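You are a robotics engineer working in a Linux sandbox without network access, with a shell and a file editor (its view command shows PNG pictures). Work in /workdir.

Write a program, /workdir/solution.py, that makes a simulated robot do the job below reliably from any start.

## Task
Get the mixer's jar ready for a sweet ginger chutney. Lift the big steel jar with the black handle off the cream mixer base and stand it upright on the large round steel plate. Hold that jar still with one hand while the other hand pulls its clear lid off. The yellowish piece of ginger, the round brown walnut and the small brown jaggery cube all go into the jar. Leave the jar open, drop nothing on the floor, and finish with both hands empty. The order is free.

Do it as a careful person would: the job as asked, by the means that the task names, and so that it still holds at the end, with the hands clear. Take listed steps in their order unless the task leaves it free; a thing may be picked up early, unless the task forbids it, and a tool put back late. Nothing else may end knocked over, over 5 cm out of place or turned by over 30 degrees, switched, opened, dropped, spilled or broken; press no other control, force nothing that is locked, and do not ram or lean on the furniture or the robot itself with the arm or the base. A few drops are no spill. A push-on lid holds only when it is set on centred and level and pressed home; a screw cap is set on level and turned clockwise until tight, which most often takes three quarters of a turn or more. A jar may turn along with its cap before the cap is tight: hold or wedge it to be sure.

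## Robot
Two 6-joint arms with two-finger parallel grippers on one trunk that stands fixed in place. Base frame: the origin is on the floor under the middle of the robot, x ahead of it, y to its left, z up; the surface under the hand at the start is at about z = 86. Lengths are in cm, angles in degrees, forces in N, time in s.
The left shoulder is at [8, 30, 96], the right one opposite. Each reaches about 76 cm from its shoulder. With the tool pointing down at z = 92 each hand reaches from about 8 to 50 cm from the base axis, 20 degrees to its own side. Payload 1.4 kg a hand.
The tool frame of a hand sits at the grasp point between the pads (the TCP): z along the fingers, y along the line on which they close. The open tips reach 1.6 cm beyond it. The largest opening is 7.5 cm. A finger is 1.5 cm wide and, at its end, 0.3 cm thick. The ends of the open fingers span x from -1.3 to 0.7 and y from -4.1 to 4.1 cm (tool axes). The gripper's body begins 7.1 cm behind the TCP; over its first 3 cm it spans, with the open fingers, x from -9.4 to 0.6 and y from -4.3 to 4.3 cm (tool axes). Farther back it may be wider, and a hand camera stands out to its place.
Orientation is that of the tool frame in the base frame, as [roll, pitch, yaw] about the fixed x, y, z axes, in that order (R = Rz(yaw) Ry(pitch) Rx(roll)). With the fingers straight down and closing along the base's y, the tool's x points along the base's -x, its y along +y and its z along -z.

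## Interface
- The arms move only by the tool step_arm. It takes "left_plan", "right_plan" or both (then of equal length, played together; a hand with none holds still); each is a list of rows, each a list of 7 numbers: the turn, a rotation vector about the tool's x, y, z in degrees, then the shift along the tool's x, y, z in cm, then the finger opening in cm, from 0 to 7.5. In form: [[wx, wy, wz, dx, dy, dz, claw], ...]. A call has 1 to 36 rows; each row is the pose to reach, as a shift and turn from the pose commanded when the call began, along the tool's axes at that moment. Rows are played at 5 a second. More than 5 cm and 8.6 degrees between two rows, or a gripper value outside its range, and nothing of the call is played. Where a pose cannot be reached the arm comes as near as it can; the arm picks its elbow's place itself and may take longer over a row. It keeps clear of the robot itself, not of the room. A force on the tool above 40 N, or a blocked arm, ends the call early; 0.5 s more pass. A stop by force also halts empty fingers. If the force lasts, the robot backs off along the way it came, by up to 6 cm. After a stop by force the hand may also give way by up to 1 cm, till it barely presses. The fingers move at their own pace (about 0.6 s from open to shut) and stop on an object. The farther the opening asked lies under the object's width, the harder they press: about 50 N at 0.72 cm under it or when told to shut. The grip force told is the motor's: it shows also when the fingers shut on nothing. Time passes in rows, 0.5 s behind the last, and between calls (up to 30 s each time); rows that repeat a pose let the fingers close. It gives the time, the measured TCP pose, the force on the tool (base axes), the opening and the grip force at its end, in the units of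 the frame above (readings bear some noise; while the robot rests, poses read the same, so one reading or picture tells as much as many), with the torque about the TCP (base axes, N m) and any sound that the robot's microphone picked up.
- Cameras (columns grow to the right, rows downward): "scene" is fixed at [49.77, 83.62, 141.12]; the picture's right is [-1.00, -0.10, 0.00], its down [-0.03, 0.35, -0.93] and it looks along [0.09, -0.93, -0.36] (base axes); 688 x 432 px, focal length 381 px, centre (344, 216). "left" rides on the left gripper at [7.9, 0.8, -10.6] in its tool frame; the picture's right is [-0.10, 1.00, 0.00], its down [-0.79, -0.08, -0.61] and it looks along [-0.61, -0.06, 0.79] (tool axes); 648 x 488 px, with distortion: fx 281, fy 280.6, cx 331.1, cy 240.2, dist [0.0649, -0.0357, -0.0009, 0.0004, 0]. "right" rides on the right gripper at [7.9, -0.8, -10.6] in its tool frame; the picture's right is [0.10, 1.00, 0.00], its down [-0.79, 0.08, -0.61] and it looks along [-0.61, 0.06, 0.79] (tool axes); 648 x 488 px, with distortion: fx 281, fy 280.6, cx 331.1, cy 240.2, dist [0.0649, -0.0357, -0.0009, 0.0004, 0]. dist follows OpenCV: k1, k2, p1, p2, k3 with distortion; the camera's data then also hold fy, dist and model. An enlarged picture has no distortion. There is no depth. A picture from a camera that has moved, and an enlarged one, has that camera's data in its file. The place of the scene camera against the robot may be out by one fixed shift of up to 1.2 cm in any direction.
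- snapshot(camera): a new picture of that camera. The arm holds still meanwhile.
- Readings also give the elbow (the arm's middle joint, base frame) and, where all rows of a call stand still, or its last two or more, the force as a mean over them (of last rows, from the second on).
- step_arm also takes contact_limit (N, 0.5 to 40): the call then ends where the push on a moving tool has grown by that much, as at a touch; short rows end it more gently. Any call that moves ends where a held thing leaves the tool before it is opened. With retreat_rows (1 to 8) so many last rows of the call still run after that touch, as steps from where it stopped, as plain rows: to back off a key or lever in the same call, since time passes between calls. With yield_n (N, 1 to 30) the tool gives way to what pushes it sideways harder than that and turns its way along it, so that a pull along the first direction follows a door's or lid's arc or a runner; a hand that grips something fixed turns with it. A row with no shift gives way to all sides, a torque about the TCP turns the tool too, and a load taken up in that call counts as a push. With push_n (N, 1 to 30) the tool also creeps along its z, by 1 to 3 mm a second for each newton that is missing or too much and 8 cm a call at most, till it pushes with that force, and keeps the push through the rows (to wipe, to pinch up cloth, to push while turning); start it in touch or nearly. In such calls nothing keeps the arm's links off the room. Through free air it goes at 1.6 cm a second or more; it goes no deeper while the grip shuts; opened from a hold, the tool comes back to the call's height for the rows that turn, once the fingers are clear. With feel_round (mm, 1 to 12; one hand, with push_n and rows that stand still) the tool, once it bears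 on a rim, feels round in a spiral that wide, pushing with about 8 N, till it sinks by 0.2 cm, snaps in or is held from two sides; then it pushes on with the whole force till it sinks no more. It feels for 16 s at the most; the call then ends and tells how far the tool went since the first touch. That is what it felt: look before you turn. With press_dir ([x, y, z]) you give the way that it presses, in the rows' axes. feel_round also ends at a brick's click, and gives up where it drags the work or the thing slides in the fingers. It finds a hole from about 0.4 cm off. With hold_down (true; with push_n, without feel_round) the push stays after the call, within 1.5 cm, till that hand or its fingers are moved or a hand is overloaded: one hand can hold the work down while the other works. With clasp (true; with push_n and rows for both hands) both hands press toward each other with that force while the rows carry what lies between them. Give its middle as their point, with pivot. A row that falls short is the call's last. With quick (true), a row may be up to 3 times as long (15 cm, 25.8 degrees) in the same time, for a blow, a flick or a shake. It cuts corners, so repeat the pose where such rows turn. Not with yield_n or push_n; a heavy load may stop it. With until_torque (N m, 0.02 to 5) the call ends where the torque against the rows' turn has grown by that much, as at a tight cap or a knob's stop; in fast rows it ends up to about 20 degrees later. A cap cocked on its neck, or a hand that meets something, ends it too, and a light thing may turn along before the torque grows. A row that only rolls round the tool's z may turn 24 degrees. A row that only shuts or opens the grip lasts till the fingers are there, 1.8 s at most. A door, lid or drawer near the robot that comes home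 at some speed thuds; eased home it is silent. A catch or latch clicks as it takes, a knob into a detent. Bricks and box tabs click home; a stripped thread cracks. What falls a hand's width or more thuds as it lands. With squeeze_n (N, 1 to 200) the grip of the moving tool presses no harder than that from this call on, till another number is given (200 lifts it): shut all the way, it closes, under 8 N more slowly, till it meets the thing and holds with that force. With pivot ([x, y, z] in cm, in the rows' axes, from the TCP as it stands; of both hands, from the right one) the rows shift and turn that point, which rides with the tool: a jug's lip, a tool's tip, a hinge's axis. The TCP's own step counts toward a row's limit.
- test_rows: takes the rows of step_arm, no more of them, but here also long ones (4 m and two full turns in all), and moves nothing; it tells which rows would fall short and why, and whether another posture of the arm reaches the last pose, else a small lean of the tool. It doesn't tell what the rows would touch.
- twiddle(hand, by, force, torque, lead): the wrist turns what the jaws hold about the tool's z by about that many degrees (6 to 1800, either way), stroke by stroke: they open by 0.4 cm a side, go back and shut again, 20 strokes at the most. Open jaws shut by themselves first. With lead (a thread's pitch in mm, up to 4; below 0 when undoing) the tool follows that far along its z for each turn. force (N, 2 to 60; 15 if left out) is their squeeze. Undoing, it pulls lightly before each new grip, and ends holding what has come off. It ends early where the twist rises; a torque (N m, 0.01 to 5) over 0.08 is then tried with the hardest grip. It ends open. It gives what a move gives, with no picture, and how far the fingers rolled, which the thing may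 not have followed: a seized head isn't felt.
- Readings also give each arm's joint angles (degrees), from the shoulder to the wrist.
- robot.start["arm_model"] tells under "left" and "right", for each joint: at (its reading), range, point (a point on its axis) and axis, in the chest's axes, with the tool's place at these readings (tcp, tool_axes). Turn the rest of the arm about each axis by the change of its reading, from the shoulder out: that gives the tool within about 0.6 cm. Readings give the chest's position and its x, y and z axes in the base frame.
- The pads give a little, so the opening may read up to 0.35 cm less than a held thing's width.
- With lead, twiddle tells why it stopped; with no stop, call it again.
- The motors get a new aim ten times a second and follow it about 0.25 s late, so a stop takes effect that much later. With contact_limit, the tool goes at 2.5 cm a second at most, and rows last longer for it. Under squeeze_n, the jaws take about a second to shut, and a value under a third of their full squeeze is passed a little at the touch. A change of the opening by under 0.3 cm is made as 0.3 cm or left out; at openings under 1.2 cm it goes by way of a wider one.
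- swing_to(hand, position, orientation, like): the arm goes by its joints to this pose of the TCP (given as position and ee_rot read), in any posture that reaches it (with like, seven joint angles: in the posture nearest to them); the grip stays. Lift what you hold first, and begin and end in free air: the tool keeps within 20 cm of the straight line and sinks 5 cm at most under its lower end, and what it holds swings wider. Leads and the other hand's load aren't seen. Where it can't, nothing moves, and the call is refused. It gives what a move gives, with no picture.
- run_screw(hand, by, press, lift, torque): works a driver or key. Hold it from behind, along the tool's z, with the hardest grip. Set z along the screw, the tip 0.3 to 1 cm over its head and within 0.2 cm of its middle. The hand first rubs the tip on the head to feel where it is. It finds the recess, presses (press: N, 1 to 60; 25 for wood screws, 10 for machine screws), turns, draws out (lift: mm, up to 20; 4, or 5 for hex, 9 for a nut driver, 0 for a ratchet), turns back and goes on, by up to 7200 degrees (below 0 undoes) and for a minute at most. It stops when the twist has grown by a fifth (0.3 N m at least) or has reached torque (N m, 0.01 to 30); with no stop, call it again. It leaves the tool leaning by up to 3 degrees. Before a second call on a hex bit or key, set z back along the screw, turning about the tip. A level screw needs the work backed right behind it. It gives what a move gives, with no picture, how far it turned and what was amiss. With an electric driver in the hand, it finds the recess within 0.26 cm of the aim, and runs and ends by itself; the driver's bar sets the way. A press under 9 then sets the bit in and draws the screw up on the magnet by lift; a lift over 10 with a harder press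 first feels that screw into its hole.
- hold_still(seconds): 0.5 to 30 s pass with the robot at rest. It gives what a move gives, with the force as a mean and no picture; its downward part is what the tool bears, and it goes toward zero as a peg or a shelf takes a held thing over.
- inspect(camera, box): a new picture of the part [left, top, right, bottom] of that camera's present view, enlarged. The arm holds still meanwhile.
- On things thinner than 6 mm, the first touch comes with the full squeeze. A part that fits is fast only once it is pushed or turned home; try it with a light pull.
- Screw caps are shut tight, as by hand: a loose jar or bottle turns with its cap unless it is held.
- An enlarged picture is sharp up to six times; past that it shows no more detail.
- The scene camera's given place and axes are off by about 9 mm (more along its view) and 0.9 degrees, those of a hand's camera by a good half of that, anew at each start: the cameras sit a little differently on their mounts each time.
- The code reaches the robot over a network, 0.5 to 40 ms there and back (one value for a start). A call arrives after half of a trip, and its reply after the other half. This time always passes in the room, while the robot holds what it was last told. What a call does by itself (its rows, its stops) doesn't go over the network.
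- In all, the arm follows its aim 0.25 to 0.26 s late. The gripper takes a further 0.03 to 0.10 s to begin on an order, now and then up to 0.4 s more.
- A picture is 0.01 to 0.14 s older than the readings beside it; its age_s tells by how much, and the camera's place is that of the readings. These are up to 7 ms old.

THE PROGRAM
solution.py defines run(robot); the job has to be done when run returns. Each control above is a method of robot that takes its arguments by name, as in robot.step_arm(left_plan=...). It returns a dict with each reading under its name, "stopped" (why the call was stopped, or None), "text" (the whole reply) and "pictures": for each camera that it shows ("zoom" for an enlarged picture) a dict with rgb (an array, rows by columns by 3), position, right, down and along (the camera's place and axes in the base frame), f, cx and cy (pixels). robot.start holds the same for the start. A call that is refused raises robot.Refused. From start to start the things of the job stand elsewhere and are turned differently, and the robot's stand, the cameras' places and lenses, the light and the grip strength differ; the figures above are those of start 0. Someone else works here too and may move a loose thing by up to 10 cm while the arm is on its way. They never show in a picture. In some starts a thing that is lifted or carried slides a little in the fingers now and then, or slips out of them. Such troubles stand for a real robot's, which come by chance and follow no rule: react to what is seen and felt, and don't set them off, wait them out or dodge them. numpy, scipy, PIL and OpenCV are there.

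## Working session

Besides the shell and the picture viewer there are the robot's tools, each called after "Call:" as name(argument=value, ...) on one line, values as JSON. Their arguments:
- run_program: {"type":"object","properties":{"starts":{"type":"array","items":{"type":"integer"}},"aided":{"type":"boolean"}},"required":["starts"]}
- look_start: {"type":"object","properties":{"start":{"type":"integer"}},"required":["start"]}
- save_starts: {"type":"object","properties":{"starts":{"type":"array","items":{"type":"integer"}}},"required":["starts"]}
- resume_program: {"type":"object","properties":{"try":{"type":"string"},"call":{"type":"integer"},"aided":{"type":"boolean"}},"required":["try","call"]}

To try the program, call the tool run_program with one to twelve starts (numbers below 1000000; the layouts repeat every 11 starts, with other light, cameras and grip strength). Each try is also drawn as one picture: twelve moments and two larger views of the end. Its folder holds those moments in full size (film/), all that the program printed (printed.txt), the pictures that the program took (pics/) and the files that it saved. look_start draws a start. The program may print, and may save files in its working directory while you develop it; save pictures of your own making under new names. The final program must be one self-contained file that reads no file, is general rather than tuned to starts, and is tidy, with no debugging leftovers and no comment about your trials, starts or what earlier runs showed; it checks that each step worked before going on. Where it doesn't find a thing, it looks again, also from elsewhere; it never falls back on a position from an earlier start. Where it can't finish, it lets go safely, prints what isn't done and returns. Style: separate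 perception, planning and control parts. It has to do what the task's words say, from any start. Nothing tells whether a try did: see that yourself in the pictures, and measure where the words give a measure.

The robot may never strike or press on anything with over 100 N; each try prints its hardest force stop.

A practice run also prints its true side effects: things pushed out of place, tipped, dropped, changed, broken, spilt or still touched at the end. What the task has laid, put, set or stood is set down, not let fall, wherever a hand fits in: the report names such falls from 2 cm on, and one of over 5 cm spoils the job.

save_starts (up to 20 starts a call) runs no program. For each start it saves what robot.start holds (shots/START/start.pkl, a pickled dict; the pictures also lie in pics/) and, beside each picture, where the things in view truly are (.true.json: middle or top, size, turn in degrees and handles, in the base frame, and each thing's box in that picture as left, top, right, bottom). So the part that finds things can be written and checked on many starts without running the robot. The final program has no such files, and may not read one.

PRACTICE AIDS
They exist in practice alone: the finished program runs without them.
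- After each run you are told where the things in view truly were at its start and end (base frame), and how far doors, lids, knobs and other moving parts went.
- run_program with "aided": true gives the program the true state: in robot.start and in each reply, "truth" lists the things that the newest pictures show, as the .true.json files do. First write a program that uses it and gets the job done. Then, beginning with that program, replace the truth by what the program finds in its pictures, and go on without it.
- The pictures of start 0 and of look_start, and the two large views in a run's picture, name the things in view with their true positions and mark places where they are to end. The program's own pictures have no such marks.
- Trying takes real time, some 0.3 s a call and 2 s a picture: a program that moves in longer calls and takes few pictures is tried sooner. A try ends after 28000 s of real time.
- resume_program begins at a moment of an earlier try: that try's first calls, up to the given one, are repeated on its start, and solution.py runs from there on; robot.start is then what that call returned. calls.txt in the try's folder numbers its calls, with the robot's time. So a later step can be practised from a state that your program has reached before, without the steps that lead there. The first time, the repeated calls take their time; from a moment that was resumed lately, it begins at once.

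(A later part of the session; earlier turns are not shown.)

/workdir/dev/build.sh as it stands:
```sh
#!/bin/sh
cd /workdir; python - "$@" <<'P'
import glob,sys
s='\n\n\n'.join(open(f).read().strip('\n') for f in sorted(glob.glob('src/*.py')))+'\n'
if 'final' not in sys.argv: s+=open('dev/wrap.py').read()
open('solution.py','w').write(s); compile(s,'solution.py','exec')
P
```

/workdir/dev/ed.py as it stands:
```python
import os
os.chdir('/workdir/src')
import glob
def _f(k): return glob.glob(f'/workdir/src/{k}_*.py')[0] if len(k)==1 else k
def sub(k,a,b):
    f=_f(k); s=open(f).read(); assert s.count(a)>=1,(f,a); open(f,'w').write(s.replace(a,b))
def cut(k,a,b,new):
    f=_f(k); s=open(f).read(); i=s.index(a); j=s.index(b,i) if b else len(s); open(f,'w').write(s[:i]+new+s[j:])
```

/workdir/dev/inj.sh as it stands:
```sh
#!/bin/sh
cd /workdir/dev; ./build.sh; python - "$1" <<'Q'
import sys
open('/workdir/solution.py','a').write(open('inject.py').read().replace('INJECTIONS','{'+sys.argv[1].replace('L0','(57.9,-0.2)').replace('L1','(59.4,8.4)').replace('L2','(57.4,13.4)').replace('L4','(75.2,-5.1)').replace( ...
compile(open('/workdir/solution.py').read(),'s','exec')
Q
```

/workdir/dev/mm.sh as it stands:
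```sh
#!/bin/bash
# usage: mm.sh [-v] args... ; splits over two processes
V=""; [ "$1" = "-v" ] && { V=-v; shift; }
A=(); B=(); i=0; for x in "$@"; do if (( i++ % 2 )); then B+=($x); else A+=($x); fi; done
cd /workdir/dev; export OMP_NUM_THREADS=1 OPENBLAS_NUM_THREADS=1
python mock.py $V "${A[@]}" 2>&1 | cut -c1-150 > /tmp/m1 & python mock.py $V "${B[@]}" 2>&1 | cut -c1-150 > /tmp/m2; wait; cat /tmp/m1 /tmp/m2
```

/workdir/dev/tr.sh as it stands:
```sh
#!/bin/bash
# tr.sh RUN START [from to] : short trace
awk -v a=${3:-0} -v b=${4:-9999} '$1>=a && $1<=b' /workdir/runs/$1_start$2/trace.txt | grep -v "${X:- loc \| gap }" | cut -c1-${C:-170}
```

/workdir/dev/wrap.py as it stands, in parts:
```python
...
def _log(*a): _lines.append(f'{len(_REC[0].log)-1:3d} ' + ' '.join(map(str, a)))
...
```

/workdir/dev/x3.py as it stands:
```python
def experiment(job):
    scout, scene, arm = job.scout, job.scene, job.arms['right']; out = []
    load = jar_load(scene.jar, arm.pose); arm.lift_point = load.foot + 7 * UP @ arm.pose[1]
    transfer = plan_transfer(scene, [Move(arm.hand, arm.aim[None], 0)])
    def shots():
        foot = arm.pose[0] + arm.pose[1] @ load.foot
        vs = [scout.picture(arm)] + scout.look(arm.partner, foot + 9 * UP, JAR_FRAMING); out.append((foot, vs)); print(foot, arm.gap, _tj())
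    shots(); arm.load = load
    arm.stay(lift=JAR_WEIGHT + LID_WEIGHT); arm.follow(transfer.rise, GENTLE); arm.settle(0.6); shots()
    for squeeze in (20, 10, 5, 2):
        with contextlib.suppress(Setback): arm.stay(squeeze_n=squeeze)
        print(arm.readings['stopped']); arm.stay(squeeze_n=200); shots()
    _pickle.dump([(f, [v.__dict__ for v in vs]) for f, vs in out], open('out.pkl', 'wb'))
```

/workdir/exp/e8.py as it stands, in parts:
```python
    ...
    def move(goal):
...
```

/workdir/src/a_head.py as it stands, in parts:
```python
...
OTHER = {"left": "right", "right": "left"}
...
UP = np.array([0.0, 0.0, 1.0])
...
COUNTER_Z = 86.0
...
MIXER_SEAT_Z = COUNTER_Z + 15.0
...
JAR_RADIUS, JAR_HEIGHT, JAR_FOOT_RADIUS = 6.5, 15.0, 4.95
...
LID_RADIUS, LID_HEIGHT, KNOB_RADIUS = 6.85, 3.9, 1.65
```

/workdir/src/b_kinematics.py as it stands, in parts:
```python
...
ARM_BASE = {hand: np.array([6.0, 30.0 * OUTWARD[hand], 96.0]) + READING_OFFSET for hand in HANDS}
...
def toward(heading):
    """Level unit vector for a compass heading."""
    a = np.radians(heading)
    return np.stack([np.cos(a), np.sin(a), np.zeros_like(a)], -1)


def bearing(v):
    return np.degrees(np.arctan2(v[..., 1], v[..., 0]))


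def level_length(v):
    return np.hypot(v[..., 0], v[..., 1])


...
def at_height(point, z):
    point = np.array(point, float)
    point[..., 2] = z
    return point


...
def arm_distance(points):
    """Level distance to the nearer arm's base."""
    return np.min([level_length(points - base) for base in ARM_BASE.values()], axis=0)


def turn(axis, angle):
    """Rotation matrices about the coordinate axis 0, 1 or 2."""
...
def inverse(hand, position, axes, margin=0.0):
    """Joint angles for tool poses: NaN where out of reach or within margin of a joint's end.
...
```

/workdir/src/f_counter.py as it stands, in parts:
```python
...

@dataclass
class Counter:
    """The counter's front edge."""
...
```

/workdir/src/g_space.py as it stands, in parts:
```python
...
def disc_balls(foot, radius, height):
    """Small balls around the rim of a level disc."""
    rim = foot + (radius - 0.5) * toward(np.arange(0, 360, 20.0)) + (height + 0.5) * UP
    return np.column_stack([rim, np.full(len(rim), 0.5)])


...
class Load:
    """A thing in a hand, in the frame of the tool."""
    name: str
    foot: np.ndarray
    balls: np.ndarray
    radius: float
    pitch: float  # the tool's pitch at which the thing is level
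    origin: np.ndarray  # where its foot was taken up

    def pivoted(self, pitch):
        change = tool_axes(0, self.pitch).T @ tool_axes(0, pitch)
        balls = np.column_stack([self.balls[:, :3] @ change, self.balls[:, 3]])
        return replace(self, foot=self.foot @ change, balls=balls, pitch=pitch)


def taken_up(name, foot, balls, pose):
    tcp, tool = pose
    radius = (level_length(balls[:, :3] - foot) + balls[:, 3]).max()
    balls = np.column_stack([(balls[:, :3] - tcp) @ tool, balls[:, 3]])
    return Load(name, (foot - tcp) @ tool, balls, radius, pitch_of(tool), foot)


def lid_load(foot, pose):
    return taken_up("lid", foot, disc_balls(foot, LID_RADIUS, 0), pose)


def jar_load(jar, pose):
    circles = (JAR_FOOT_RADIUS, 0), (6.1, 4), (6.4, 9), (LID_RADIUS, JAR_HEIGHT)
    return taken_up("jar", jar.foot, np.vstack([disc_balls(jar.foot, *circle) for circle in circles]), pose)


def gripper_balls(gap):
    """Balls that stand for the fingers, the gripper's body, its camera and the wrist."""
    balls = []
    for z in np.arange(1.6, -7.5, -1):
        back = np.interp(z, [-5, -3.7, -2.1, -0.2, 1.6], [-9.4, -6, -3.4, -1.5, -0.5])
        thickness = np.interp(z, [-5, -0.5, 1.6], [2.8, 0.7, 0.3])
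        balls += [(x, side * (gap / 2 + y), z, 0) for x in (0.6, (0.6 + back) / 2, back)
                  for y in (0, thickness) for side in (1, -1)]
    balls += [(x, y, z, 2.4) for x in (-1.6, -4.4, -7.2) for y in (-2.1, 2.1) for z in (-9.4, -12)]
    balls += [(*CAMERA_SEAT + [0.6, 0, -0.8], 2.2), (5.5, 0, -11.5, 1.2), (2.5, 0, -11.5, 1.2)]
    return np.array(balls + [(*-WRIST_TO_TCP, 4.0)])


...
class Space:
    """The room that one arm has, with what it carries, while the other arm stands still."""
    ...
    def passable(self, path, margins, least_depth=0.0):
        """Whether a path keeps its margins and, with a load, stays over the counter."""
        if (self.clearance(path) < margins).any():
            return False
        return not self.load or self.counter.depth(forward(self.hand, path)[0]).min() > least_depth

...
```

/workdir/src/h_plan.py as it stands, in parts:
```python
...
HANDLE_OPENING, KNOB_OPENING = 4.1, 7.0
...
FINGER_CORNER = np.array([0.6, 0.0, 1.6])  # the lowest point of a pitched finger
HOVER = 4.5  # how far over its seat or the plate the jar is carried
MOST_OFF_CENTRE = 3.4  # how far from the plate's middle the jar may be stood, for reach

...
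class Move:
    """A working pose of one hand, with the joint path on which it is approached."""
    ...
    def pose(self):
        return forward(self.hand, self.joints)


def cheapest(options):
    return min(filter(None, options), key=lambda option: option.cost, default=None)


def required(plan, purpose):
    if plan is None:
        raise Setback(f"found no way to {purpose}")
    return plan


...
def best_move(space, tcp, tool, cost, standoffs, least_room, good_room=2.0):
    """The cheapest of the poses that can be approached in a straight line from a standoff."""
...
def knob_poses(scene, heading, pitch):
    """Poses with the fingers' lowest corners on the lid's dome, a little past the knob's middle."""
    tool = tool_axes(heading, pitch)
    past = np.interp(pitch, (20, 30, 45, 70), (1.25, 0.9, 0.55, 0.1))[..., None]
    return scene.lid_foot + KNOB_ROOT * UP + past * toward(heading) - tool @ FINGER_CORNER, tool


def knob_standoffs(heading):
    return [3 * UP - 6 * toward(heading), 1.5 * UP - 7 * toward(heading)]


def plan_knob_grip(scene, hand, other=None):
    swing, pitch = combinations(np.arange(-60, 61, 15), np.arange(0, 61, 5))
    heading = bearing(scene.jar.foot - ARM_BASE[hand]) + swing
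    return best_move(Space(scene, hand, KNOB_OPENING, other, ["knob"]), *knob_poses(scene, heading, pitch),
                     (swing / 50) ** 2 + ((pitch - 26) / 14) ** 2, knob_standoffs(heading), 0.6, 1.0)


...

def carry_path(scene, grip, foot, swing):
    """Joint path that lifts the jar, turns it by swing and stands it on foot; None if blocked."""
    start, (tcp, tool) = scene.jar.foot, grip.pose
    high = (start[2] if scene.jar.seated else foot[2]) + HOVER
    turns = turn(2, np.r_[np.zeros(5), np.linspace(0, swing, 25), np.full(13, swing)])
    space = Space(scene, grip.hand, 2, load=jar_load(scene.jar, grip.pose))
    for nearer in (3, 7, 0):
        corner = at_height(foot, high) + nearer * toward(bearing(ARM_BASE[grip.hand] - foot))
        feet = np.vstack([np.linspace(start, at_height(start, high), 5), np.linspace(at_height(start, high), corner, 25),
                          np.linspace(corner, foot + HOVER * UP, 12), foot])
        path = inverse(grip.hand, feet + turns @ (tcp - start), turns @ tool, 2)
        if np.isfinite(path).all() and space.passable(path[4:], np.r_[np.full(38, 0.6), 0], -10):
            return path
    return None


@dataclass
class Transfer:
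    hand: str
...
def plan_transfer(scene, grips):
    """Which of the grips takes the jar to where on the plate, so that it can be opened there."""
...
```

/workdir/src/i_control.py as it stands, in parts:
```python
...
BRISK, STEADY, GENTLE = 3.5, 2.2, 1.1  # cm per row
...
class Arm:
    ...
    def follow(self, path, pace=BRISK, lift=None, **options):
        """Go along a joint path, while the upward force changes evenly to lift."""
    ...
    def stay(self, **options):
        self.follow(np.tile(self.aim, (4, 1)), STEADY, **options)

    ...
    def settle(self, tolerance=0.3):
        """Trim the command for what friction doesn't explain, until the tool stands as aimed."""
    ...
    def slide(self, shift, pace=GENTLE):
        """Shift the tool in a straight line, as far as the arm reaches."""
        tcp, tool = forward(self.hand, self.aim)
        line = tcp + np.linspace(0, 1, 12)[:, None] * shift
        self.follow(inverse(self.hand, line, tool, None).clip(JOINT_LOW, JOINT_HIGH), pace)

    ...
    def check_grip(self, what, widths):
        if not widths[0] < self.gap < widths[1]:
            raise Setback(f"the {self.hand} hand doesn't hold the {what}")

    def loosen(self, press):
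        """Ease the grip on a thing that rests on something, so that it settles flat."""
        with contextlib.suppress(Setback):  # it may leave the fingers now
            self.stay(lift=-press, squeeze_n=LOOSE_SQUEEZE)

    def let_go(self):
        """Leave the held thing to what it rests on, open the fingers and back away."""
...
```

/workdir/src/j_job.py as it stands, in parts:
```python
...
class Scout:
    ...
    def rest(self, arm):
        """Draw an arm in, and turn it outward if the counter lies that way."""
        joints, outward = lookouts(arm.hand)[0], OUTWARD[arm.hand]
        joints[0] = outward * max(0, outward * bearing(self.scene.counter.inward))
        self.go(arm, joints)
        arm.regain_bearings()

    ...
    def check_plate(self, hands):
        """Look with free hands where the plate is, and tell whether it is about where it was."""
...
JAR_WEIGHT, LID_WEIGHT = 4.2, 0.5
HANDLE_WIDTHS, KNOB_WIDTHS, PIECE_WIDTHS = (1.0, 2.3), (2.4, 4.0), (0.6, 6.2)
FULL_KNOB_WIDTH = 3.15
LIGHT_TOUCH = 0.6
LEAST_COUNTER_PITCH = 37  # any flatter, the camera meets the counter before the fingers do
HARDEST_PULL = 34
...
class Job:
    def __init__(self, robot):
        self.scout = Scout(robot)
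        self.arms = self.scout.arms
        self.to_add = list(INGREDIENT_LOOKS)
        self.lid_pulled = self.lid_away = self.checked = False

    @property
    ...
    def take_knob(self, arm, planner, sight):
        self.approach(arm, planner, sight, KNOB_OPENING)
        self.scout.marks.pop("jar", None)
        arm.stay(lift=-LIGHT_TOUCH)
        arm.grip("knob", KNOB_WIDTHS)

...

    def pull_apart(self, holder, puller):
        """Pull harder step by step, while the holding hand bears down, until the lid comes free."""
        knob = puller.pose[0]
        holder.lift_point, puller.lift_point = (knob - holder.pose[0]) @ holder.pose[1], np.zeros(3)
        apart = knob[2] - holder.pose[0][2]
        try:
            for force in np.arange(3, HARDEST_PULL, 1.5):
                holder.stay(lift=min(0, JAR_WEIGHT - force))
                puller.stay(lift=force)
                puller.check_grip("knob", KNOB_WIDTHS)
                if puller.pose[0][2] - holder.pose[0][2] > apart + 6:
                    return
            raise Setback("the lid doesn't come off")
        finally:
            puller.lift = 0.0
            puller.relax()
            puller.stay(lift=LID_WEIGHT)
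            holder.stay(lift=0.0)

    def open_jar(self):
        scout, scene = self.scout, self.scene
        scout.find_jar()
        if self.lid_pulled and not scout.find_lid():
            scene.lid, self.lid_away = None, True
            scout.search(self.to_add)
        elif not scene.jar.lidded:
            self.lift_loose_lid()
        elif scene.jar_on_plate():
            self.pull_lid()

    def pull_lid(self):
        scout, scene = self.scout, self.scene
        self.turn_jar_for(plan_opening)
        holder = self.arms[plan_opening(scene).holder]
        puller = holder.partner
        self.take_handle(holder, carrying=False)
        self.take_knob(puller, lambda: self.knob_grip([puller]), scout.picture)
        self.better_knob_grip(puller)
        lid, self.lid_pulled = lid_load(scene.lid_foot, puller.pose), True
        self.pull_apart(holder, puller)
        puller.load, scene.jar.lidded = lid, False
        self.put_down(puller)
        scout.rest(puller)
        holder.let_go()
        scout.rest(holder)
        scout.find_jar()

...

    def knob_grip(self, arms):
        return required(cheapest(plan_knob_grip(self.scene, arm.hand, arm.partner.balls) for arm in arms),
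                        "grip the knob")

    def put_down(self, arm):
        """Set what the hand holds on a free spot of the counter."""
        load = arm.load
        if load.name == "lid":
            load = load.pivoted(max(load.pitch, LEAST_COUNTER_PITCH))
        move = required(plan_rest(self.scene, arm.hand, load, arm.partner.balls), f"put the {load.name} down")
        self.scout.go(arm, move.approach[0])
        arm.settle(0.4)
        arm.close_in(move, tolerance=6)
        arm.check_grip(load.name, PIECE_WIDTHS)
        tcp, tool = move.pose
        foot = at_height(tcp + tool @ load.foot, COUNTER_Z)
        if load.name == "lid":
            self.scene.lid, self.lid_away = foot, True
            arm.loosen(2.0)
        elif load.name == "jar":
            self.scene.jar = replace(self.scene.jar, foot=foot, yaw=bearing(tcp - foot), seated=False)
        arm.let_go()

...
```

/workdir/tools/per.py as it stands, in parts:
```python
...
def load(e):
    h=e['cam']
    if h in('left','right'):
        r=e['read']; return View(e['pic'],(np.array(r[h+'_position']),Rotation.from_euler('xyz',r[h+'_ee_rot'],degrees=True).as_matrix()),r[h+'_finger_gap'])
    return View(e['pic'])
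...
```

View /workdir/v/a.png

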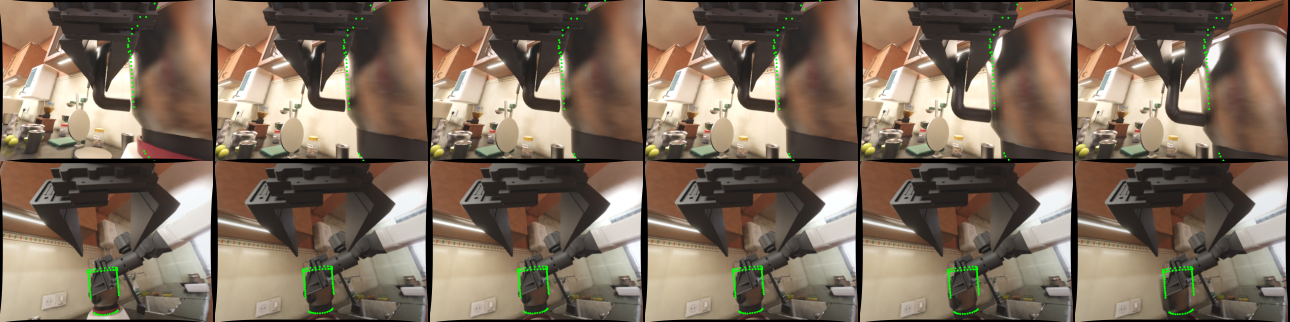

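```bash
cd /workdir/dev; python - <<'P'
from ed import *
cut('h', "def carry_path(", "@dataclass\nclass Transfer", '''def carry_path(scene, grip, foot, swing):
    """Joint path that lifts the jar, turns it by swing and stands it on foot; None if blocked."""
    start, (tcp, tool) = scene.jar.foot, grip.pose
    floor = MIXER_SEAT_Z if level_length(start - scene.mixer) < 19 else foot[2]
    turns = turn(2, np.r_[np.zeros(5), np.linspace(0, swing, 25), np.full(13, swing)])
    space = Space(scene, grip.hand, 2, load=jar_load(scene.jar, grip.pose))
    for rise, nearer in itertools.product((JAR_LIFT, HOVER), (3, 7, 0)):
        top = at_height(start, floor + rise)
        corner = at_height(foot, top[2]) + nearer * toward(bearing(ARM_BASE[grip.hand] - foot))
        feet = np.vstack([np.linspace(start, top, 5), np.linspace(top, corner, 25),
                          np.linspace(corner, foot + HOVER * UP, 12), foot])
        path = inverse(grip.hand, feet + turns @ (tcp - start), turns @ tool, 2)
        if np.isfinite(path).all() and space.passable(path[4:], np.r_[np.full(38, 0.6), 0], -10):
            return path
    return None


''')
sub('h', "HOVER = 4.5  # how far over its seat or the plate the jar is carried\n", """HOVER = 4.5  # how far over its place a thing is carried
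JAR_LIFT = 7.5  # clears the mixer's collar even if the handle slides through the fingers
""")
cut('j', "        load = jar_load(scene.jar, arm.pose)\n", "    def pull_apart", '''        self.carry_jar(arm, jar_load(scene.jar, arm.pose))
        scout.rest(arm)

    def carry_jar(self, arm, load):
        """Stand the gripped jar on the plate, from wherever it is."""
        scene = self.scene
        arm.lift_point = load.foot + 7 * UP @ arm.pose[1]
        for _ in range(3):
            grip = Move(arm.hand, arm.aim[None], 0)
            scene.jar = carried_jar(scene.jar, load, grip.pose)
            transfer = required(plan_transfer(scene, [grip]), "carry the jar")
            arm.load = load
            arm.stay(lift=JAR_WEIGHT + LID_WEIGHT * scene.jar.lidded)
            arm.follow(transfer.rise, GENTLE)
            arm.settle(0.6)
            arm.check_grip("handle", HANDLE_WIDTHS)
            scene.jar = replace(transfer.goal, foot=transfer.goal.foot + HOVER * UP)
            arm.follow(transfer.carry, STEADY)
            if self.scout.check_plate([OTHER[arm.hand]]):
                break
        arm.check_grip("handle", HANDLE_WIDTHS)
        arm.settle(0.4)
        arm.slide(-HOVER * UP)
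        scene.jar = transfer.goal
        arm.loosen(0.0)
        arm.let_go()

''')
sub('j','''        load = arm.load
        if load.name == "lid":''','''        load = arm.load
        if load.name == "jar":
            self.carry_jar(arm, load)
            return
        if load.name == "lid":''')
sub('j','''        tcp, tool = move.pose
        foot = at_height(tcp + tool @ load.foot, COUNTER_Z)
        if load.name == "lid":
            self.scene.lid, self.lid_away = foot, True
            arm.loosen(2.0)
        elif load.name == "jar":
            self.scene.jar = replace(self.scene.jar, foot=foot, yaw=bearing(tcp - foot), seated=False)
''','''        if load.name == "lid":
            tcp, tool = move.pose
            self.scene.lid, self.lid_away = at_height(tcp + tool @ load.foot, COUNTER_Z), True
            arm.loosen(2.0)
''')
sub('j','"""Set what the hand holds on a free spot of the counter."""','"""Set what the hand holds on a free spot of the counter; the jar goes on the plate."""')
sub('g','''    origin: np.ndarray  # where its foot was taken up
''','''    origin: np.ndarray  # where its foot was taken up
    handle: np.ndarray = None  # the way the jar's handle points
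''')
cut('g','def jar_load(','def gripper_balls','''def jar_load(jar, pose):
    circles = (JAR_FOOT_RADIUS, 0), (6.1, 4), (6.4, 9), (LID_RADIUS, JAR_HEIGHT)
    balls = np.vstack([disc_balls(jar.foot, *circle) for circle in circles])
    return replace(taken_up("jar", jar.foot, balls, pose), handle=toward(jar.yaw) @ pose[1])


def carried_jar(jar, load, pose):
    tcp, tool = pose
    return replace(jar, foot=tcp + tool @ load.foot, yaw=bearing(tool @ load.handle))


''')
# vary the knob grip's depth from one failed pull to the next
sub('h','''def plan_knob_grip(scene, hand, other=None):''','''def plan_knob_grip(scene, hand, other=None, deeper=0.0):''')
cut('h','''    return best_move(Space(scene, hand, KNOB_OPENING, other, ["knob"]), *knob''','@dataclass\nclass Opening','''    tcp, tool = knob_poses(scene, heading, pitch)
    return best_move(Space(scene, hand, KNOB_OPENING, other, ["knob"]), tcp + deeper * toward(heading), tool,
                     (swing / 50) ** 2 + ((pitch - 26) / 14) ** 2, knob_standoffs(heading), 0.6, 1.0)


''')
sub('j','''        self.take_knob(puller, lambda: self.knob_grip([puller]), scout.picture)''','''        deeper = KNOB_DEPTHS[self.pulls % len(KNOB_DEPTHS)]
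        self.take_knob(puller, lambda: self.knob_grip([puller], deeper), scout.picture)''')
sub('j','''        lid, self.lid_pulled = lid_load(scene.lid_foot, puller.pose), True
''','''        lid = lid_load(scene.lid_foot, puller.pose)
        self.pulls += 1
''')
sub('j','if self.lid_pulled and not','if self.pulls and not')
sub('j','        self.lid_pulled = self.lid_away = self.checked = False\n','        self.pulls = 0\n        self.lid_away = self.checked = False\n')
cut('j','    def knob_grip(self, arms):','    def put_down(','''    def knob_grip(self, arms, deeper=0.0):
        grips = (plan_knob_grip(self.scene, arm.hand, arm.partner.balls, deeper) for arm in arms)
        return required(cheapest(grips), "grip the knob")

''')
sub('j','FULL_KNOB_WIDTH = 3.15\n','FULL_KNOB_WIDTH = 3.15\nKNOB_DEPTHS = (0.0, 0.7, -0.5)  # after a pull that slid off, the knob is gripped at another depth\n')
P
./mm.sh -v 11 12 13 15 16 17 18 19 20 21 | grep -v "87.7\] \| 9[89]\.[0-9]\] \|88.2\]" | cut -c1-80
```

```text
== 11 sim 987 cpu 16 left [] off 0.0 
   in r [ 61.2 -16.5 108.7] hd 27 p 18 c 1.3 yaw 117 
   in l [58.4 12.  94.1] hd -13 p 18 c 1.2 yaw 87 
   in r [ 57.3   1.3 104.9] hd 31 p 25 c 0.0 yaw 87 
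   in r [ 55.5 -48.9  89.5] hd -21 p 37 c 2.0 yaw 87 
   in l [68.5 26.2 87.6] hd 37 p 42 c 7.2 yaw 87 
Done: the jar stands open on the plate, with all three ingredients in it.
== 13 sim 883 cpu 15 left [] off 0.0 
   in r [ 62.7  -3.7 108.7] hd 35 p 18 c 1.3 yaw 125 
   in l [46.1 15.  94.1] hd -80 p 18 c 1.3 yaw 170 
   in r [ 56.6  13.6 104.9] hd 56 p 25 c 0.1 yaw 170 
   in r [ 60.8 -35.8  89.5] hd -6 p 37 c 2.0 yaw 170 
   in l [58.6 14.1 96.4] hd 12 p 55 c 11.9 yaw 170 
   in l [58.6 14.1 96.4] hd 12 p 55 c 11.9 yaw 170 
Done: the jar stands open on the plate, with all three ingredients in it.
== 16 sim 961 cpu 12 left [] off 0.0 
   in r [ 68.1 -23.1 108.7] hd 31 p 18 c 1.3 yaw 121 
   in l [63.1  5.4 94.1] hd -9 p 18 c 1.2 yaw 91 
   in r [ 62.7  -5.4 104.9] hd 23 p 25 c 0.0 yaw 91 
   in r [ 64.9 -56.3  89.5] hd -24 p 37 c 2.0 yaw 91 
   in l [ 63.6  -5.8 101.4] hd -32 p 25 c 15.0 yaw 91 
   in l [ 63.6  -5.8 101.4] hd -32 p 25 c 15.0 yaw 91 
   in l [ 62.8  -5.3 101.4] hd -32 p 25 c 15.2 yaw 91 
Done: the jar stands open on the plate, with all three ingredients in it.
== 18 sim 869 cpu 13 left [] off 0.0 
   in r [ 64.  -14.1 108.7] hd 32 p 18 c 1.3 yaw 122 
   in l [53.7 13.1 94.1] hd 22 p 18 c 1.2 yaw 122 
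   in r [ 58.9   3.6 104.9] hd 63 p 25 c 0.4 yaw 122 
   in r [ 60.5 -46.9  89.5] hd -17 p 37 c 2.0 yaw 122 
Done: the jar stands open on the plate, with all three ingredients in it.
== 20 sim 852 cpu 15 left [] off 0.0 
   in r [ 62.7 -10.1 108.7] hd 30 p 18 c 1.3 yaw 120 
   in l [56.2 18.5 94.1] hd 5 p 18 c 1.2 yaw 105 
   in r [ 58.2   8.  104.9] hd 36 p 25 c 0.0 yaw 105 
   in r [ 58.6 -42.5  89.5] hd -13 p 37 c 2.0 yaw 105 
   in l [60.2  7.3 97.4] hd -23 p 50 c 12.3 yaw 105 
   in l [60.2  7.3 97.4] hd -23 p 50 c 12.3 yaw 105 
Done: the jar stands open on the plate, with all three ingredients in it.
== 12 sim 851 cpu 14 left [] off 0.0 
   in r [ 63.  -10.5 108.7] hd 28 p 18 c 1.3 yaw 118 
   in l [57.1 17.6 94.1] hd 3 p 18 c 1.2 yaw 103 
   in r [ 58.8   7.  104.9] hd 35 p 25 c 0.0 yaw 103 
   in r [ 57.9 -42.   89.5] hd -13 p 37 c 2.0 yaw 103 
   in l [56.9 37.5 87.8] hd -42 p 60 c 0.6 yaw 103 
   in l [58.6 29.1 87.8] hd -1 p 60 c 0.0 yaw 103 
   in l [60.7  6.3 97.4] hd -23 p 50 c 12.3 yaw 103 
   in l [60.7  6.3 97.4] hd -23 p 50 c 12.3 yaw 103 
Done: the jar stands open on the plate, with all three ingredients in it.
== 15 sim 1090 cpu 14 left [] off 1.7 
   in r [ 64.7 -22.3 108.7] hd 23 p 18 c 1.3 yaw 113 
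   in l [62.6 -1.7 94.1] hd -82 p 18 c 2.5 yaw 158 
   in r [ 72.4  -5.2 104.7] hd 35 p 15 c 1.0 yaw 158 
   in r [ 57.3 -54.2  89.3] hd -25 p 37 c 2.1 yaw 158 
   in l [ 70.8  -4.2 102.4] hd -28 p 10 c 16.9 yaw 158 
   in l [ 70.8  -4.2 102.4] hd -28 p 10 c 16.9 yaw 158 
   in l [ 70.8  -4.2 102.4] hd -28 p 10 c 17.5 yaw 158 
Done: the jar stands open on the plate, with all three ingredients in it.
== 17 sim 1417 cpu 22 left [] off 3.4 
   in l [ 58.2  40.7 119.5] hd 27 p 25 c 0.0 yaw 172 
   in l [ 50.1  47.9 108.7] hd 52 p 18 c 1.3 yaw 142 
   in l [ 31.   47.2 105.1] hd 72 p 35 c 0.0 yaw 82 
   in l [ 31.   47.2 105.1] hd 72 p 35 c 0.0 yaw 7 
   in r [35.4 37.8 94.2] hd 52 p 14 c 4.1 yaw -68 
   in l [ 30.9  47.3 104.9] hd 20 p 25 c 0.1 yaw -68 
   in l [-8.  86.  89.5] hd 104 p 37 c 2.2 yaw -68 
   in l [32.7 48.5 96.4] hd 35 p 55 c 11.0 yaw -68 
   in l [22.8 65.4 87.8] hd 85 p 60 c 1.6 yaw -68 
   in l [32.7 48.5 96.4] hd 35 p 55 c 11.0 yaw -68 
   in l [ 8.3 78.4 87.8] hd 157 p 60 c 2.3 yaw -68 
   in l [31.  47.3 97.4] hd 35 p 70 c 11.4 yaw -68 
Done: the jar stands open on the plate, with all three ingredients in it.
== 19 sim 875 cpu 12 left [] off 0.0 
   in r [ 63.  -22.4 108.7] hd 23 p 18 c 1.3 yaw 113 
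   in l [65.1  6.9 94.1] hd -2 p 18 c 1.2 yaw 98 
   in r [ 65.9  -3.8 104.9] hd 24 p 25 c 0.0 yaw 98 
   in r [ 55.1 -53.6  89.5] hd -26 p 37 c 2.1 yaw 98 
   in l [53.7 14.6 87.8] hd -48 p 60 c 0.2 yaw 98 
   in l [ 66.   -3.7 101.4] hd -29 p 25 c 15.5 yaw 98 
   in l [ 67.7  -4.7 101.4] hd -29 p 20 c 15.5 yaw 98 
   in l [ 66.   -3.7 101.4] hd -29 p 25 c 15.5 yaw 98 
Done: the jar stands open on the plate, with all three ingredients in it.
== 21 sim 1297 cpu 15 left [] off 0.0 
   in r [ 72.8 -19.9 119. ] hd 17 p 5 c 1.6 yaw -11 
   in r [ 72.8 -19.9 119. ] hd 21 p 5 c 3.8 yaw -28 
   in r [ 72.8 -19.9 119. ] hd 19 p 5 c 2.1 yaw -53 
   in r [ 72.8 -19.9 119. ] hd 16 p 5 c 1.3 yaw -73 
   in r [ 74.  -30.6 108.8] hd 2 p 14 c 3.2 yaw -88 
   in r [67.1 -2.5 94.1] hd 27 p 18 c 1.2 yaw -73 
   in l [ 63.3   7.6 104.9] hd -21 p 25 c 0.0 yaw -73 
   in l [62.5 51.4 89.5] hd 21 p 37 c 2.0 yaw -73 
   in l [59.6 35.6 87.8] hd -24 p 60 c 0.3 yaw -73 
   in l [62.6 28.7 87.8] hd -11 p 60 c 0.1 yaw -73 
   in l [ 63.4   7.6 100.4] hd -21 p 40 c 14.4 yaw -73 
Done: the jar stands open on the plate, with all three ingredients in it.
```

```bash
cd /workdir/dev; cat >> inject.py <<'P'
def _belief(owner, name, key):
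    f = getattr(owner, name)
    def g(job, *a, **k):
        if _todo and _todo[0] and _todo[0][0][0] == key:
            _, what, shift = _todo[0].pop(0); s = _SC[0].scene; shift = np.r_[shift, 0.]; _log('BELIEF', key, what, shift)
            if 'jar' in what: s.jar.foot = s.jar.foot + shift
            if 'plate' in what: s.plate = s.plate + shift
            if 'mixer' in what: s.mixer = s.mixer + shift
            if 'piece' in what:
                p = s.pieces[min(s.pieces, key=lambda n: arm_distance(s.pieces[n].centre))]; p.centre = p.centre + shift
        return f(job, *a, **k)
    setattr(owner, name, g)
_belief(Job, 'carry_jar', 'carry'); _belief(Job, 'take_handle', 'handle'); _belief(Job, 'lower_into_jar', 'lower'); _belief(Job, 'pick_up', 'pick'); _belief(Job, 'approach', 'approach')
P
./inj.sh "L0:[('jaggery cube',_over(7,10.5))], L8:[('jar',_risen(6))], L1:[('carry','plate',(4,8)),('pick','',(0,0)),('approach','piece',(-3,-7)),('lower','jar plate',(3,7))], L2:[('handle','jar mixer',(-3,-7)),('handle','jar plate',(2,8)),('pick','piece',(3,-9)),('lower','jar',(3,-2))]"
```

```text
(no output)
```

Call:
run_program(starts=[11,12,13,19], aided=true)

```text
start 11: the program ran to its end; ended at 768 s after 342 calls; force stops 0; side effects: none; picture: runs/039_start11/film.png
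truly, at the start (base frame, cm): big mixer jar middle [63.9, -25.5, 108.5], turned 116.0 degrees; steel plate middle [57.9, -0.2, 86.8], turned 176.0 degrees; ginger middle [77.3, 14.8, 87.1], turned -114.0 degrees; walnut middle [54.1, 31.6, 87.5], turned 63.0 degrees; jaggery cube middle [67.8, 14.4, 87.1], turned -87.0 degrees; mixer grinder middle [65.2, -27.7, 94.2], turned 116.0 degrees; spice top drawer middle [59.7, -40.9, 66.4], slid to 0.0 (shut 0.0, open 40.0); mixer grinder cord middle [73.7, -28.5, 86.9]; mixer speed knob middle [75.4, -22.7, 91.9], turned to -60.0 degrees (shut -60.0, open 60.0); plate top drawer middle [62.8, 15.0, 63.1], slid to 0.0 (shut 0.0, open 40.0); big mixer jar lid middle [65.0, -27.8, 118.0], turned 116.0 degrees; lime middle [77.3, 40.1, 87.8], turned -61.0 degrees; steel tumbler middle [79.9, 27.3, 90.3], turned 176.0 degrees; lime middle [77.2, 45.6, 88.0], turned -49.0 degrees; spice third drawer middle [59.7, -40.9, 49.8], slid to 0.0 (shut 0.0, open 40.0)
truly, at the end (base frame, cm): big mixer jar middle [57.8, 2.8, 93.9], turned 89.0 degrees; steel plate middle [57.9, -0.2, 86.8], turned 176.0 degrees; big mixer jar lid middle [55.0, -50.1, 88.0], turned 34.0 degrees; mixer grinder middle [65.2, -27.7, 94.2], turned 116.0 degrees
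truly, parts that move: spice top drawer slides from 0 (shut) to 400 (open) mm: 0 at the start, 0 to 0 on the way, 0 at the end; mixer speed knob turns from -60 (shut) to 60 (open) degrees: -60 at the start, -60 to -60 on the way, -60 at the end; plate top drawer slides from 0 (shut) to 400 (open) mm: 0 at the start, 0 to 0 on the way, 0 at the end; spice third drawer slides from 0 (shut) to 400 (open) mm: 0 at the start, 0 to 0 on the way, 0 at the end; puri press lid turns from 0 (shut) to 105 (open) degrees: 105 at the start, 105 to 105 on the way, 105 at the end; cutlery top drawer slides from 0 (shut) to 400 (open) mm: 0 at the start, 0 to 0 on the way, 0 at the end; lime press plunger slides from 0 (shut) to 78 (open) mm: -0 at the start, -0 to -0 on the way, -0 at the end
Setback in trying to put the jaggery cube into the jar: injected: the held thing left the tool.
Setback in trying to put the ginger into the jar: the left hand doesn't hold the ginger.
Done: the jar stands open on the plate, with all three ingredients in it.

start 12: the program ran to its end; ended at 715 s after 318 calls; force stops 0; side effects: none; picture: runs/039_start12/film.png
truly, at the start (base frame, cm): big mixer jar middle [66.8, -16.5, 108.5], turned 119.0 degrees; steel plate middle [59.4, 8.4, 86.8], turned 179.0 degrees; ginger middle [56.3, 38.7, 87.1], turned 136.0 degrees; walnut middle [58.2, 30.4, 87.5], turned -26.0 degrees; jaggery cube middle [65.3, 25.1, 87.1], turned -128.0 degrees; mixer grinder middle [68.2, -18.6, 94.2], turned 119.0 degrees; spice top drawer middle [63.5, -32.2, 66.4], slid to 0.0 (shut 0.0, open 40.0); plate top drawer middle [63.4, 23.8, 63.1], slid to 0.0 (shut 0.0, open 40.0); mixer grinder cord middle [76.8, -19.0, 86.9]; steel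 tumbler middle [79.7, 37.1, 90.3], turned 179.0 degrees; lime middle [76.4, 49.7, 87.8], turned -58.0 degrees; big mixer jar lid middle [68.0, -18.7, 118.0], turned 119.0 degrees; mixer speed knob middle [78.1, -13.1, 91.9], turned to -60.0 degrees (shut -60.0, open 60.0); lime middle [76.0, 55.2, 88.0], turned -46.0 degrees
truly, at the end (base frame, cm): big mixer jar middle [56.7, 8.6, 93.9], turned -180.0 degrees; steel plate middle [59.4, 8.4, 86.8], turned 179.0 degrees; big mixer jar lid middle [59.7, -40.4, 88.0], turned 101.0 degrees
truly, parts that move: spice top drawer slides from 0 (shut) to 400 (open) mm: 0 at the start, 0 to 0 on the way, 0 at the end; plate top drawer slides from 0 (shut) to 400 (open) mm: 0 at the start, 0 to 0 on the way, 0 at the end; mixer speed knob turns from -60 (shut) to 60 (open) degrees: -60 at the start, -60 to -60 on the way, -60 at the end; puri press lid turns from 0 (shut) to 105 (open) degrees: 105 at the start, 105 to 105 on the way, 105 at the end; spice third drawer slides from 0 (shut) to 400 (open) mm: 0 at the start, 0 to 0 on the way, 0 at the end; lime press plunger slides from 0 (shut) to 78 (open) mm: -0 at the start, -0 to -0 on the way, -0 at the end
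Done: the jar stands open on the plate, with all three ingredients in it.

start 13: the program ran to its end; ended at 716 s after 314 calls; force stops 0; side effects: none; picture: runs/039_start13/film.png
truly, at the start (base frame, cm): big mixer jar middle [67.2, -10.6, 108.5], turned 125.0 degrees; steel plate middle [57.4, 13.4, 86.8], turned -175.0 degrees; ginger middle [62.5, 50.3, 87.1], turned 170.0 degrees; walnut middle [48.5, 48.3, 87.5], turned -96.0 degrees; jaggery cube middle [47.9, 39.2, 87.1], turned -59.0 degrees; plate top drawer middle [59.9, 29.2, 63.1], slid to 0.0 (shut 0.0, open 40.0); spice top drawer middle [65.5, -26.5, 66.4], slid to 0.0 (shut 0.0, open 40.0); mixer grinder middle [68.8, -12.6, 94.2], turned 125.0 degrees; steel tumbler middle [74.8, 44.0, 90.3], turned -175.0 degrees; lime middle [70.3, 56.2, 87.8], turned -52.0 degrees; mixer grinder cord middle [77.4, -12.1, 86.9]; lime middle [69.3, 61.6, 88.0], turned -40.0 degrees; big mixer jar lid middle [68.7, -12.7, 118.0], turned 125.0 degrees
truly, at the end (base frame, cm): big mixer jar middle [54.4, 14.2, 93.9], turned 172.0 degrees; steel plate middle [57.4, 13.4, 86.8], turned -175.0 degrees; big mixer jar lid middle [61.6, -35.4, 88.0], turned 108.0 degrees
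truly, parts that move: plate top drawer slides from 0 (shut) to 400 (open) mm: 0 at the start, 0 to 0 on the way, 0 at the end; spice top drawer slides from 0 (shut) to 400 (open) mm: 0 at the start, 0 to 0 on the way, 0 at the end; mixer speed knob turns from -60 (shut) to 60 (open) degrees: -60 at the start, -60 to -60 on the way, -60 at the end; puri press lid turns from 0 (shut) to 105 (open) degrees: 105 at the start, 105 to 105 on the way, 105 at the end; spice third drawer slides from 0 (shut) to 400 (open) mm: 0 at the start, 0 to 0 on the way, 0 at the end; cutlery top drawer slides from 0 (shut) to 400 (open) mm: 0 at the start, 0 to 0 on the way, 0 at the end; lime press plunger slides from 0 (shut) to 78 (open) mm: -0 at the start, -0 to -0 on the way, -0 at the end
Setback in trying to stand the jar on the plate: the jar isn't where it was.
Setback in trying to stand the jar on the plate: found no way to grip the handle.
Done: the jar stands open on the plate, with all three ingredients in it.

start 19: the program ran to its end; ended at 566 s after 262 calls; force stops 0; side effects: none; picture: runs/039_start19/film.png
truly, at the start (base frame, cm): big mixer jar middle [66.2, -30.1, 108.5], turned 113.0 degrees; steel plate middle [67.3, -3.5, 86.8], turned -97.0 degrees; ginger middle [64.4, 18.3, 87.1], turned -21.0 degrees; walnut middle [60.1, 28.8, 87.5], turned -75.0 degrees; jaggery cube middle [54.5, 14.7, 87.1], turned 130.0 degrees; mixer grinder middle [67.4, -32.3, 94.2], turned 113.0 degrees; spice top drawer middle [61.3, -45.3, 66.4], slid to 0.0 (shut 0.0, open 40.0); mixer grinder cord middle [75.9, -33.6, 86.9]; mixer speed knob middle [77.9, -27.8, 91.9], turned to -60.0 degrees (shut -60.0, open 60.0); big mixer jar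 lid middle [67.2, -32.4, 118.0], turned 113.0 degrees; plate top drawer middle [67.2, 10.4, 63.1], slid to 0.0 (shut 0.0, open 40.0); lime middle [82.8, 34.7, 87.8], turned -64.0 degrees
truly, at the end (base frame, cm): big mixer jar middle [66.6, -0.5, 93.9], turned 95.0 degrees; steel plate middle [67.3, -3.5, 86.8], turned -97.0 degrees; mixer grinder middle [67.4, -32.3, 94.2], turned 113.0 degrees
truly, parts that move: spice top drawer slides from 0 (shut) to 400 (open) mm: 0 at the start, 0 to 0 on the way, 0 at the end; mixer speed knob turns from -60 (shut) to 60 (open) degrees: -60 at the start, -60 to -60 on the way, -60 at the end; plate top drawer slides from 0 (shut) to 400 (open) mm: 0 at the start, 0 to 0 on the way, 0 at the end; cutlery top drawer slides from 0 (shut) to 400 (open) mm: 0 at the start, 0 to 0 on the way, 0 at the end; puri press lid turns from 0 (shut) to 105 (open) degrees: 105 at the start, 105 to 105 on the way, 105 at the end
Setback in trying to stand the jar on the plate: injected: the held thing left the tool.
Done: the jar stands open on the plate, with all three ingredients in it.
```

```bash
cd /workdir/dev; awk '/ADD \[.ginger/{f=1} f' ../runs/039_start11/trace.txt | grep -v "let_go\|loc " | head -42 | cut -c1-130; for s in 11 12 13 19; do grep -B1 "pop" ../runs/039_start$s/trace.txt | head -1; done; C=130 X='let_go' ./tr.sh 039 13 66 100
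```

```text
199 ADD ['ginger'] cpu 61 mem [394, 254]
202   piece True [76.2 15.9 87.2] -108 f1 true [77.3, 14.8, 87.1] -114.0
202 RAKE ['ginger'] cpu 62 mem [394, 254]
206   in l [77.4 15.7 88.2] hd -7 p 28 err [-0.  -0.1  0.4] trim 0.5 c 0.8
211   piece True [72.7 18.1 87.2] -108 f1 true [73.5, 17.5, 87.1] -113.0
211 RAKE ['ginger'] cpu 63 mem [394, 254]
215   in l [73.8 18.  88.2] hd -6 p 34 err [-0.1 -0.  -0.1] trim 0.5 c 0.1
220   piece True [68.2 26.3 87.2] -102 f1 true [69.2, 25.3, 87.1] -111.0
220 RAKE ['ginger'] cpu 65 mem [394, 255]
224   in l [69.4 26.1 88.2] hd -7 p 34 err [0.1 0.1 0.8] trim 0.5 c 0.1
229   piece True [59.6 26.7 87.2] 156 f13 true [61.4, 26.1, 87.1] -110.0
231   piece True [58.9 26.9 87.2] 156 f21 true [61.4, 26.1, 87.1] -110.0
234   in l [58.8 26.9 87.8] hd -23 p 60 err [0.1 0.  0.5] trim 0.4 c 0.1
236     gap ginger 0.0 z 87.8 lift -0.6
236 >> Setback in trying to put the ginger into the jar: the left hand doesn't hold the ginger.
236 CLEAR_HANDS [] cpu 68 mem [394, 255]
241 ADD ['ginger'] cpu 68 mem [394, 255]
243   piece True [63.  24.8 87.2] -24 f2 true [64.3, 23.8, 87.1] -30.0
245   piece True [63.4 25.  87.2] -24 f5 true [64.3, 23.8, 87.1] -30.0
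247   in l [63.3 25.1 87.8] hd -25 p 60 err [-0.1 -0.1 -0.1] trim 0.0 c 0.1
249     gap ginger 3.07 z 87.5 lift -0.6
251     gap ginger 3.07 z 95.6 lift 0.0
259   in l [57.2  1.3 99.4] hd -29 p 50 err [-0.2 -0.   0.2] trim 0.7 c 13.8
259     gap ginger 3.07 z 99.6 lift 0.0
261 ADD ['jaggery cube'] cpu 70 mem [394, 256]
284   map n10 j[57.2 28.1] f2 t0.3 clutter 2881 376
286   piece True [57.  28.  87.1] 6 f6 true [58.2, 27.0, 87.1] -107.0
288   piece True [56.9 27.9 87.1] 66 f4 true [58.2, 27.0, 87.1] -107.0
290   in l [56.9 28.  87.8] hd -22 p 60 err [0.  0.  0.4] trim 0.0 c 0.1
292     gap jaggery cube 2.34 z 87.6 lift -0.6
294     gap jaggery cube 2.34 z 95.3 lift 0.0
299   in l [58.9  0.3 98.4] hd -29 p 45 err [-0.1 -0.1 -0.1] trim 0.0 c 12.7
299     gap jaggery cube 2.24 z 98.3 lift 0.0
301 CHECK [] cpu 82 mem [394, 257]
324   map n10  clutter 3061 394
334   jar [57.3  1.  86.4] 90 lid 0 true [57.8  0.3 86.4] 89.0 tilt 0
334   lid n4 None true [55.0, -50.1, 88.0] 34.0
340   plate [57.2  0.7 86. ] True true [57.9, -0.2, 86.8] 176.0
340 CLEAR_HANDS [] cpu 99 mem [406, 346]
342 >> Done: the jar stands open on the plate, with all three ingredients in it.
129     gap knob 3.26 z 105.0 lift 16.5
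138     gap knob 3.21 z 105.2 lift 12.0
181     gap knob 3.22 z 105.2 lift 13.5
138     gap knob 3.26 z 105.1 lift 13.5
 71     loc plate n2 [56.4 14.  86.3] m 0.58
 71   plate [56.7 14.1 86. ] True true [57.4, 13.4, 86.8] -175.0
 71 BELIEF handle jar mixer [-3. -7.  0.]
 73     loc lidded n1 [ 65.1 -18.8 100.8] m 0.15
 76     loc lidded n1 [ 68.  -11.7 101.1] m 0.43
 81     loc lidded n2 [ 68.  -12.1 101. ] m 0.36
 81 >> Setback in trying to stand the jar on the plate: the jar isn't where it was.
 81 CLEAR_HANDS [] cpu 43 mem [373, 289]
 83 MOVE_JAR [] cpu 43 mem [373, 289]
 89     loc lidded n2 [ 68.3 -12.1 100.9] m 0.55
 89   jar [ 68.4 -12.2 101. ] 125 lid 1 true [ 68.7 -12.7 101. ] 125.0 tilt 0
 95     loc plate n2 [56.4 13.9 86.3] m 0.59
 95   plate [56.7 14.1 86. ] True true [57.4, 13.4, 86.8] -175.0
 95 BELIEF handle jar plate [2. 8. 0.]
 95 >> Setback in trying to stand the jar on the plate: found no way to grip the handle.
 95 CLEAR_HANDS [] cpu 49 mem [373, 289]
 97 MOVE_JAR [] cpu 49 mem [373, 289]
```

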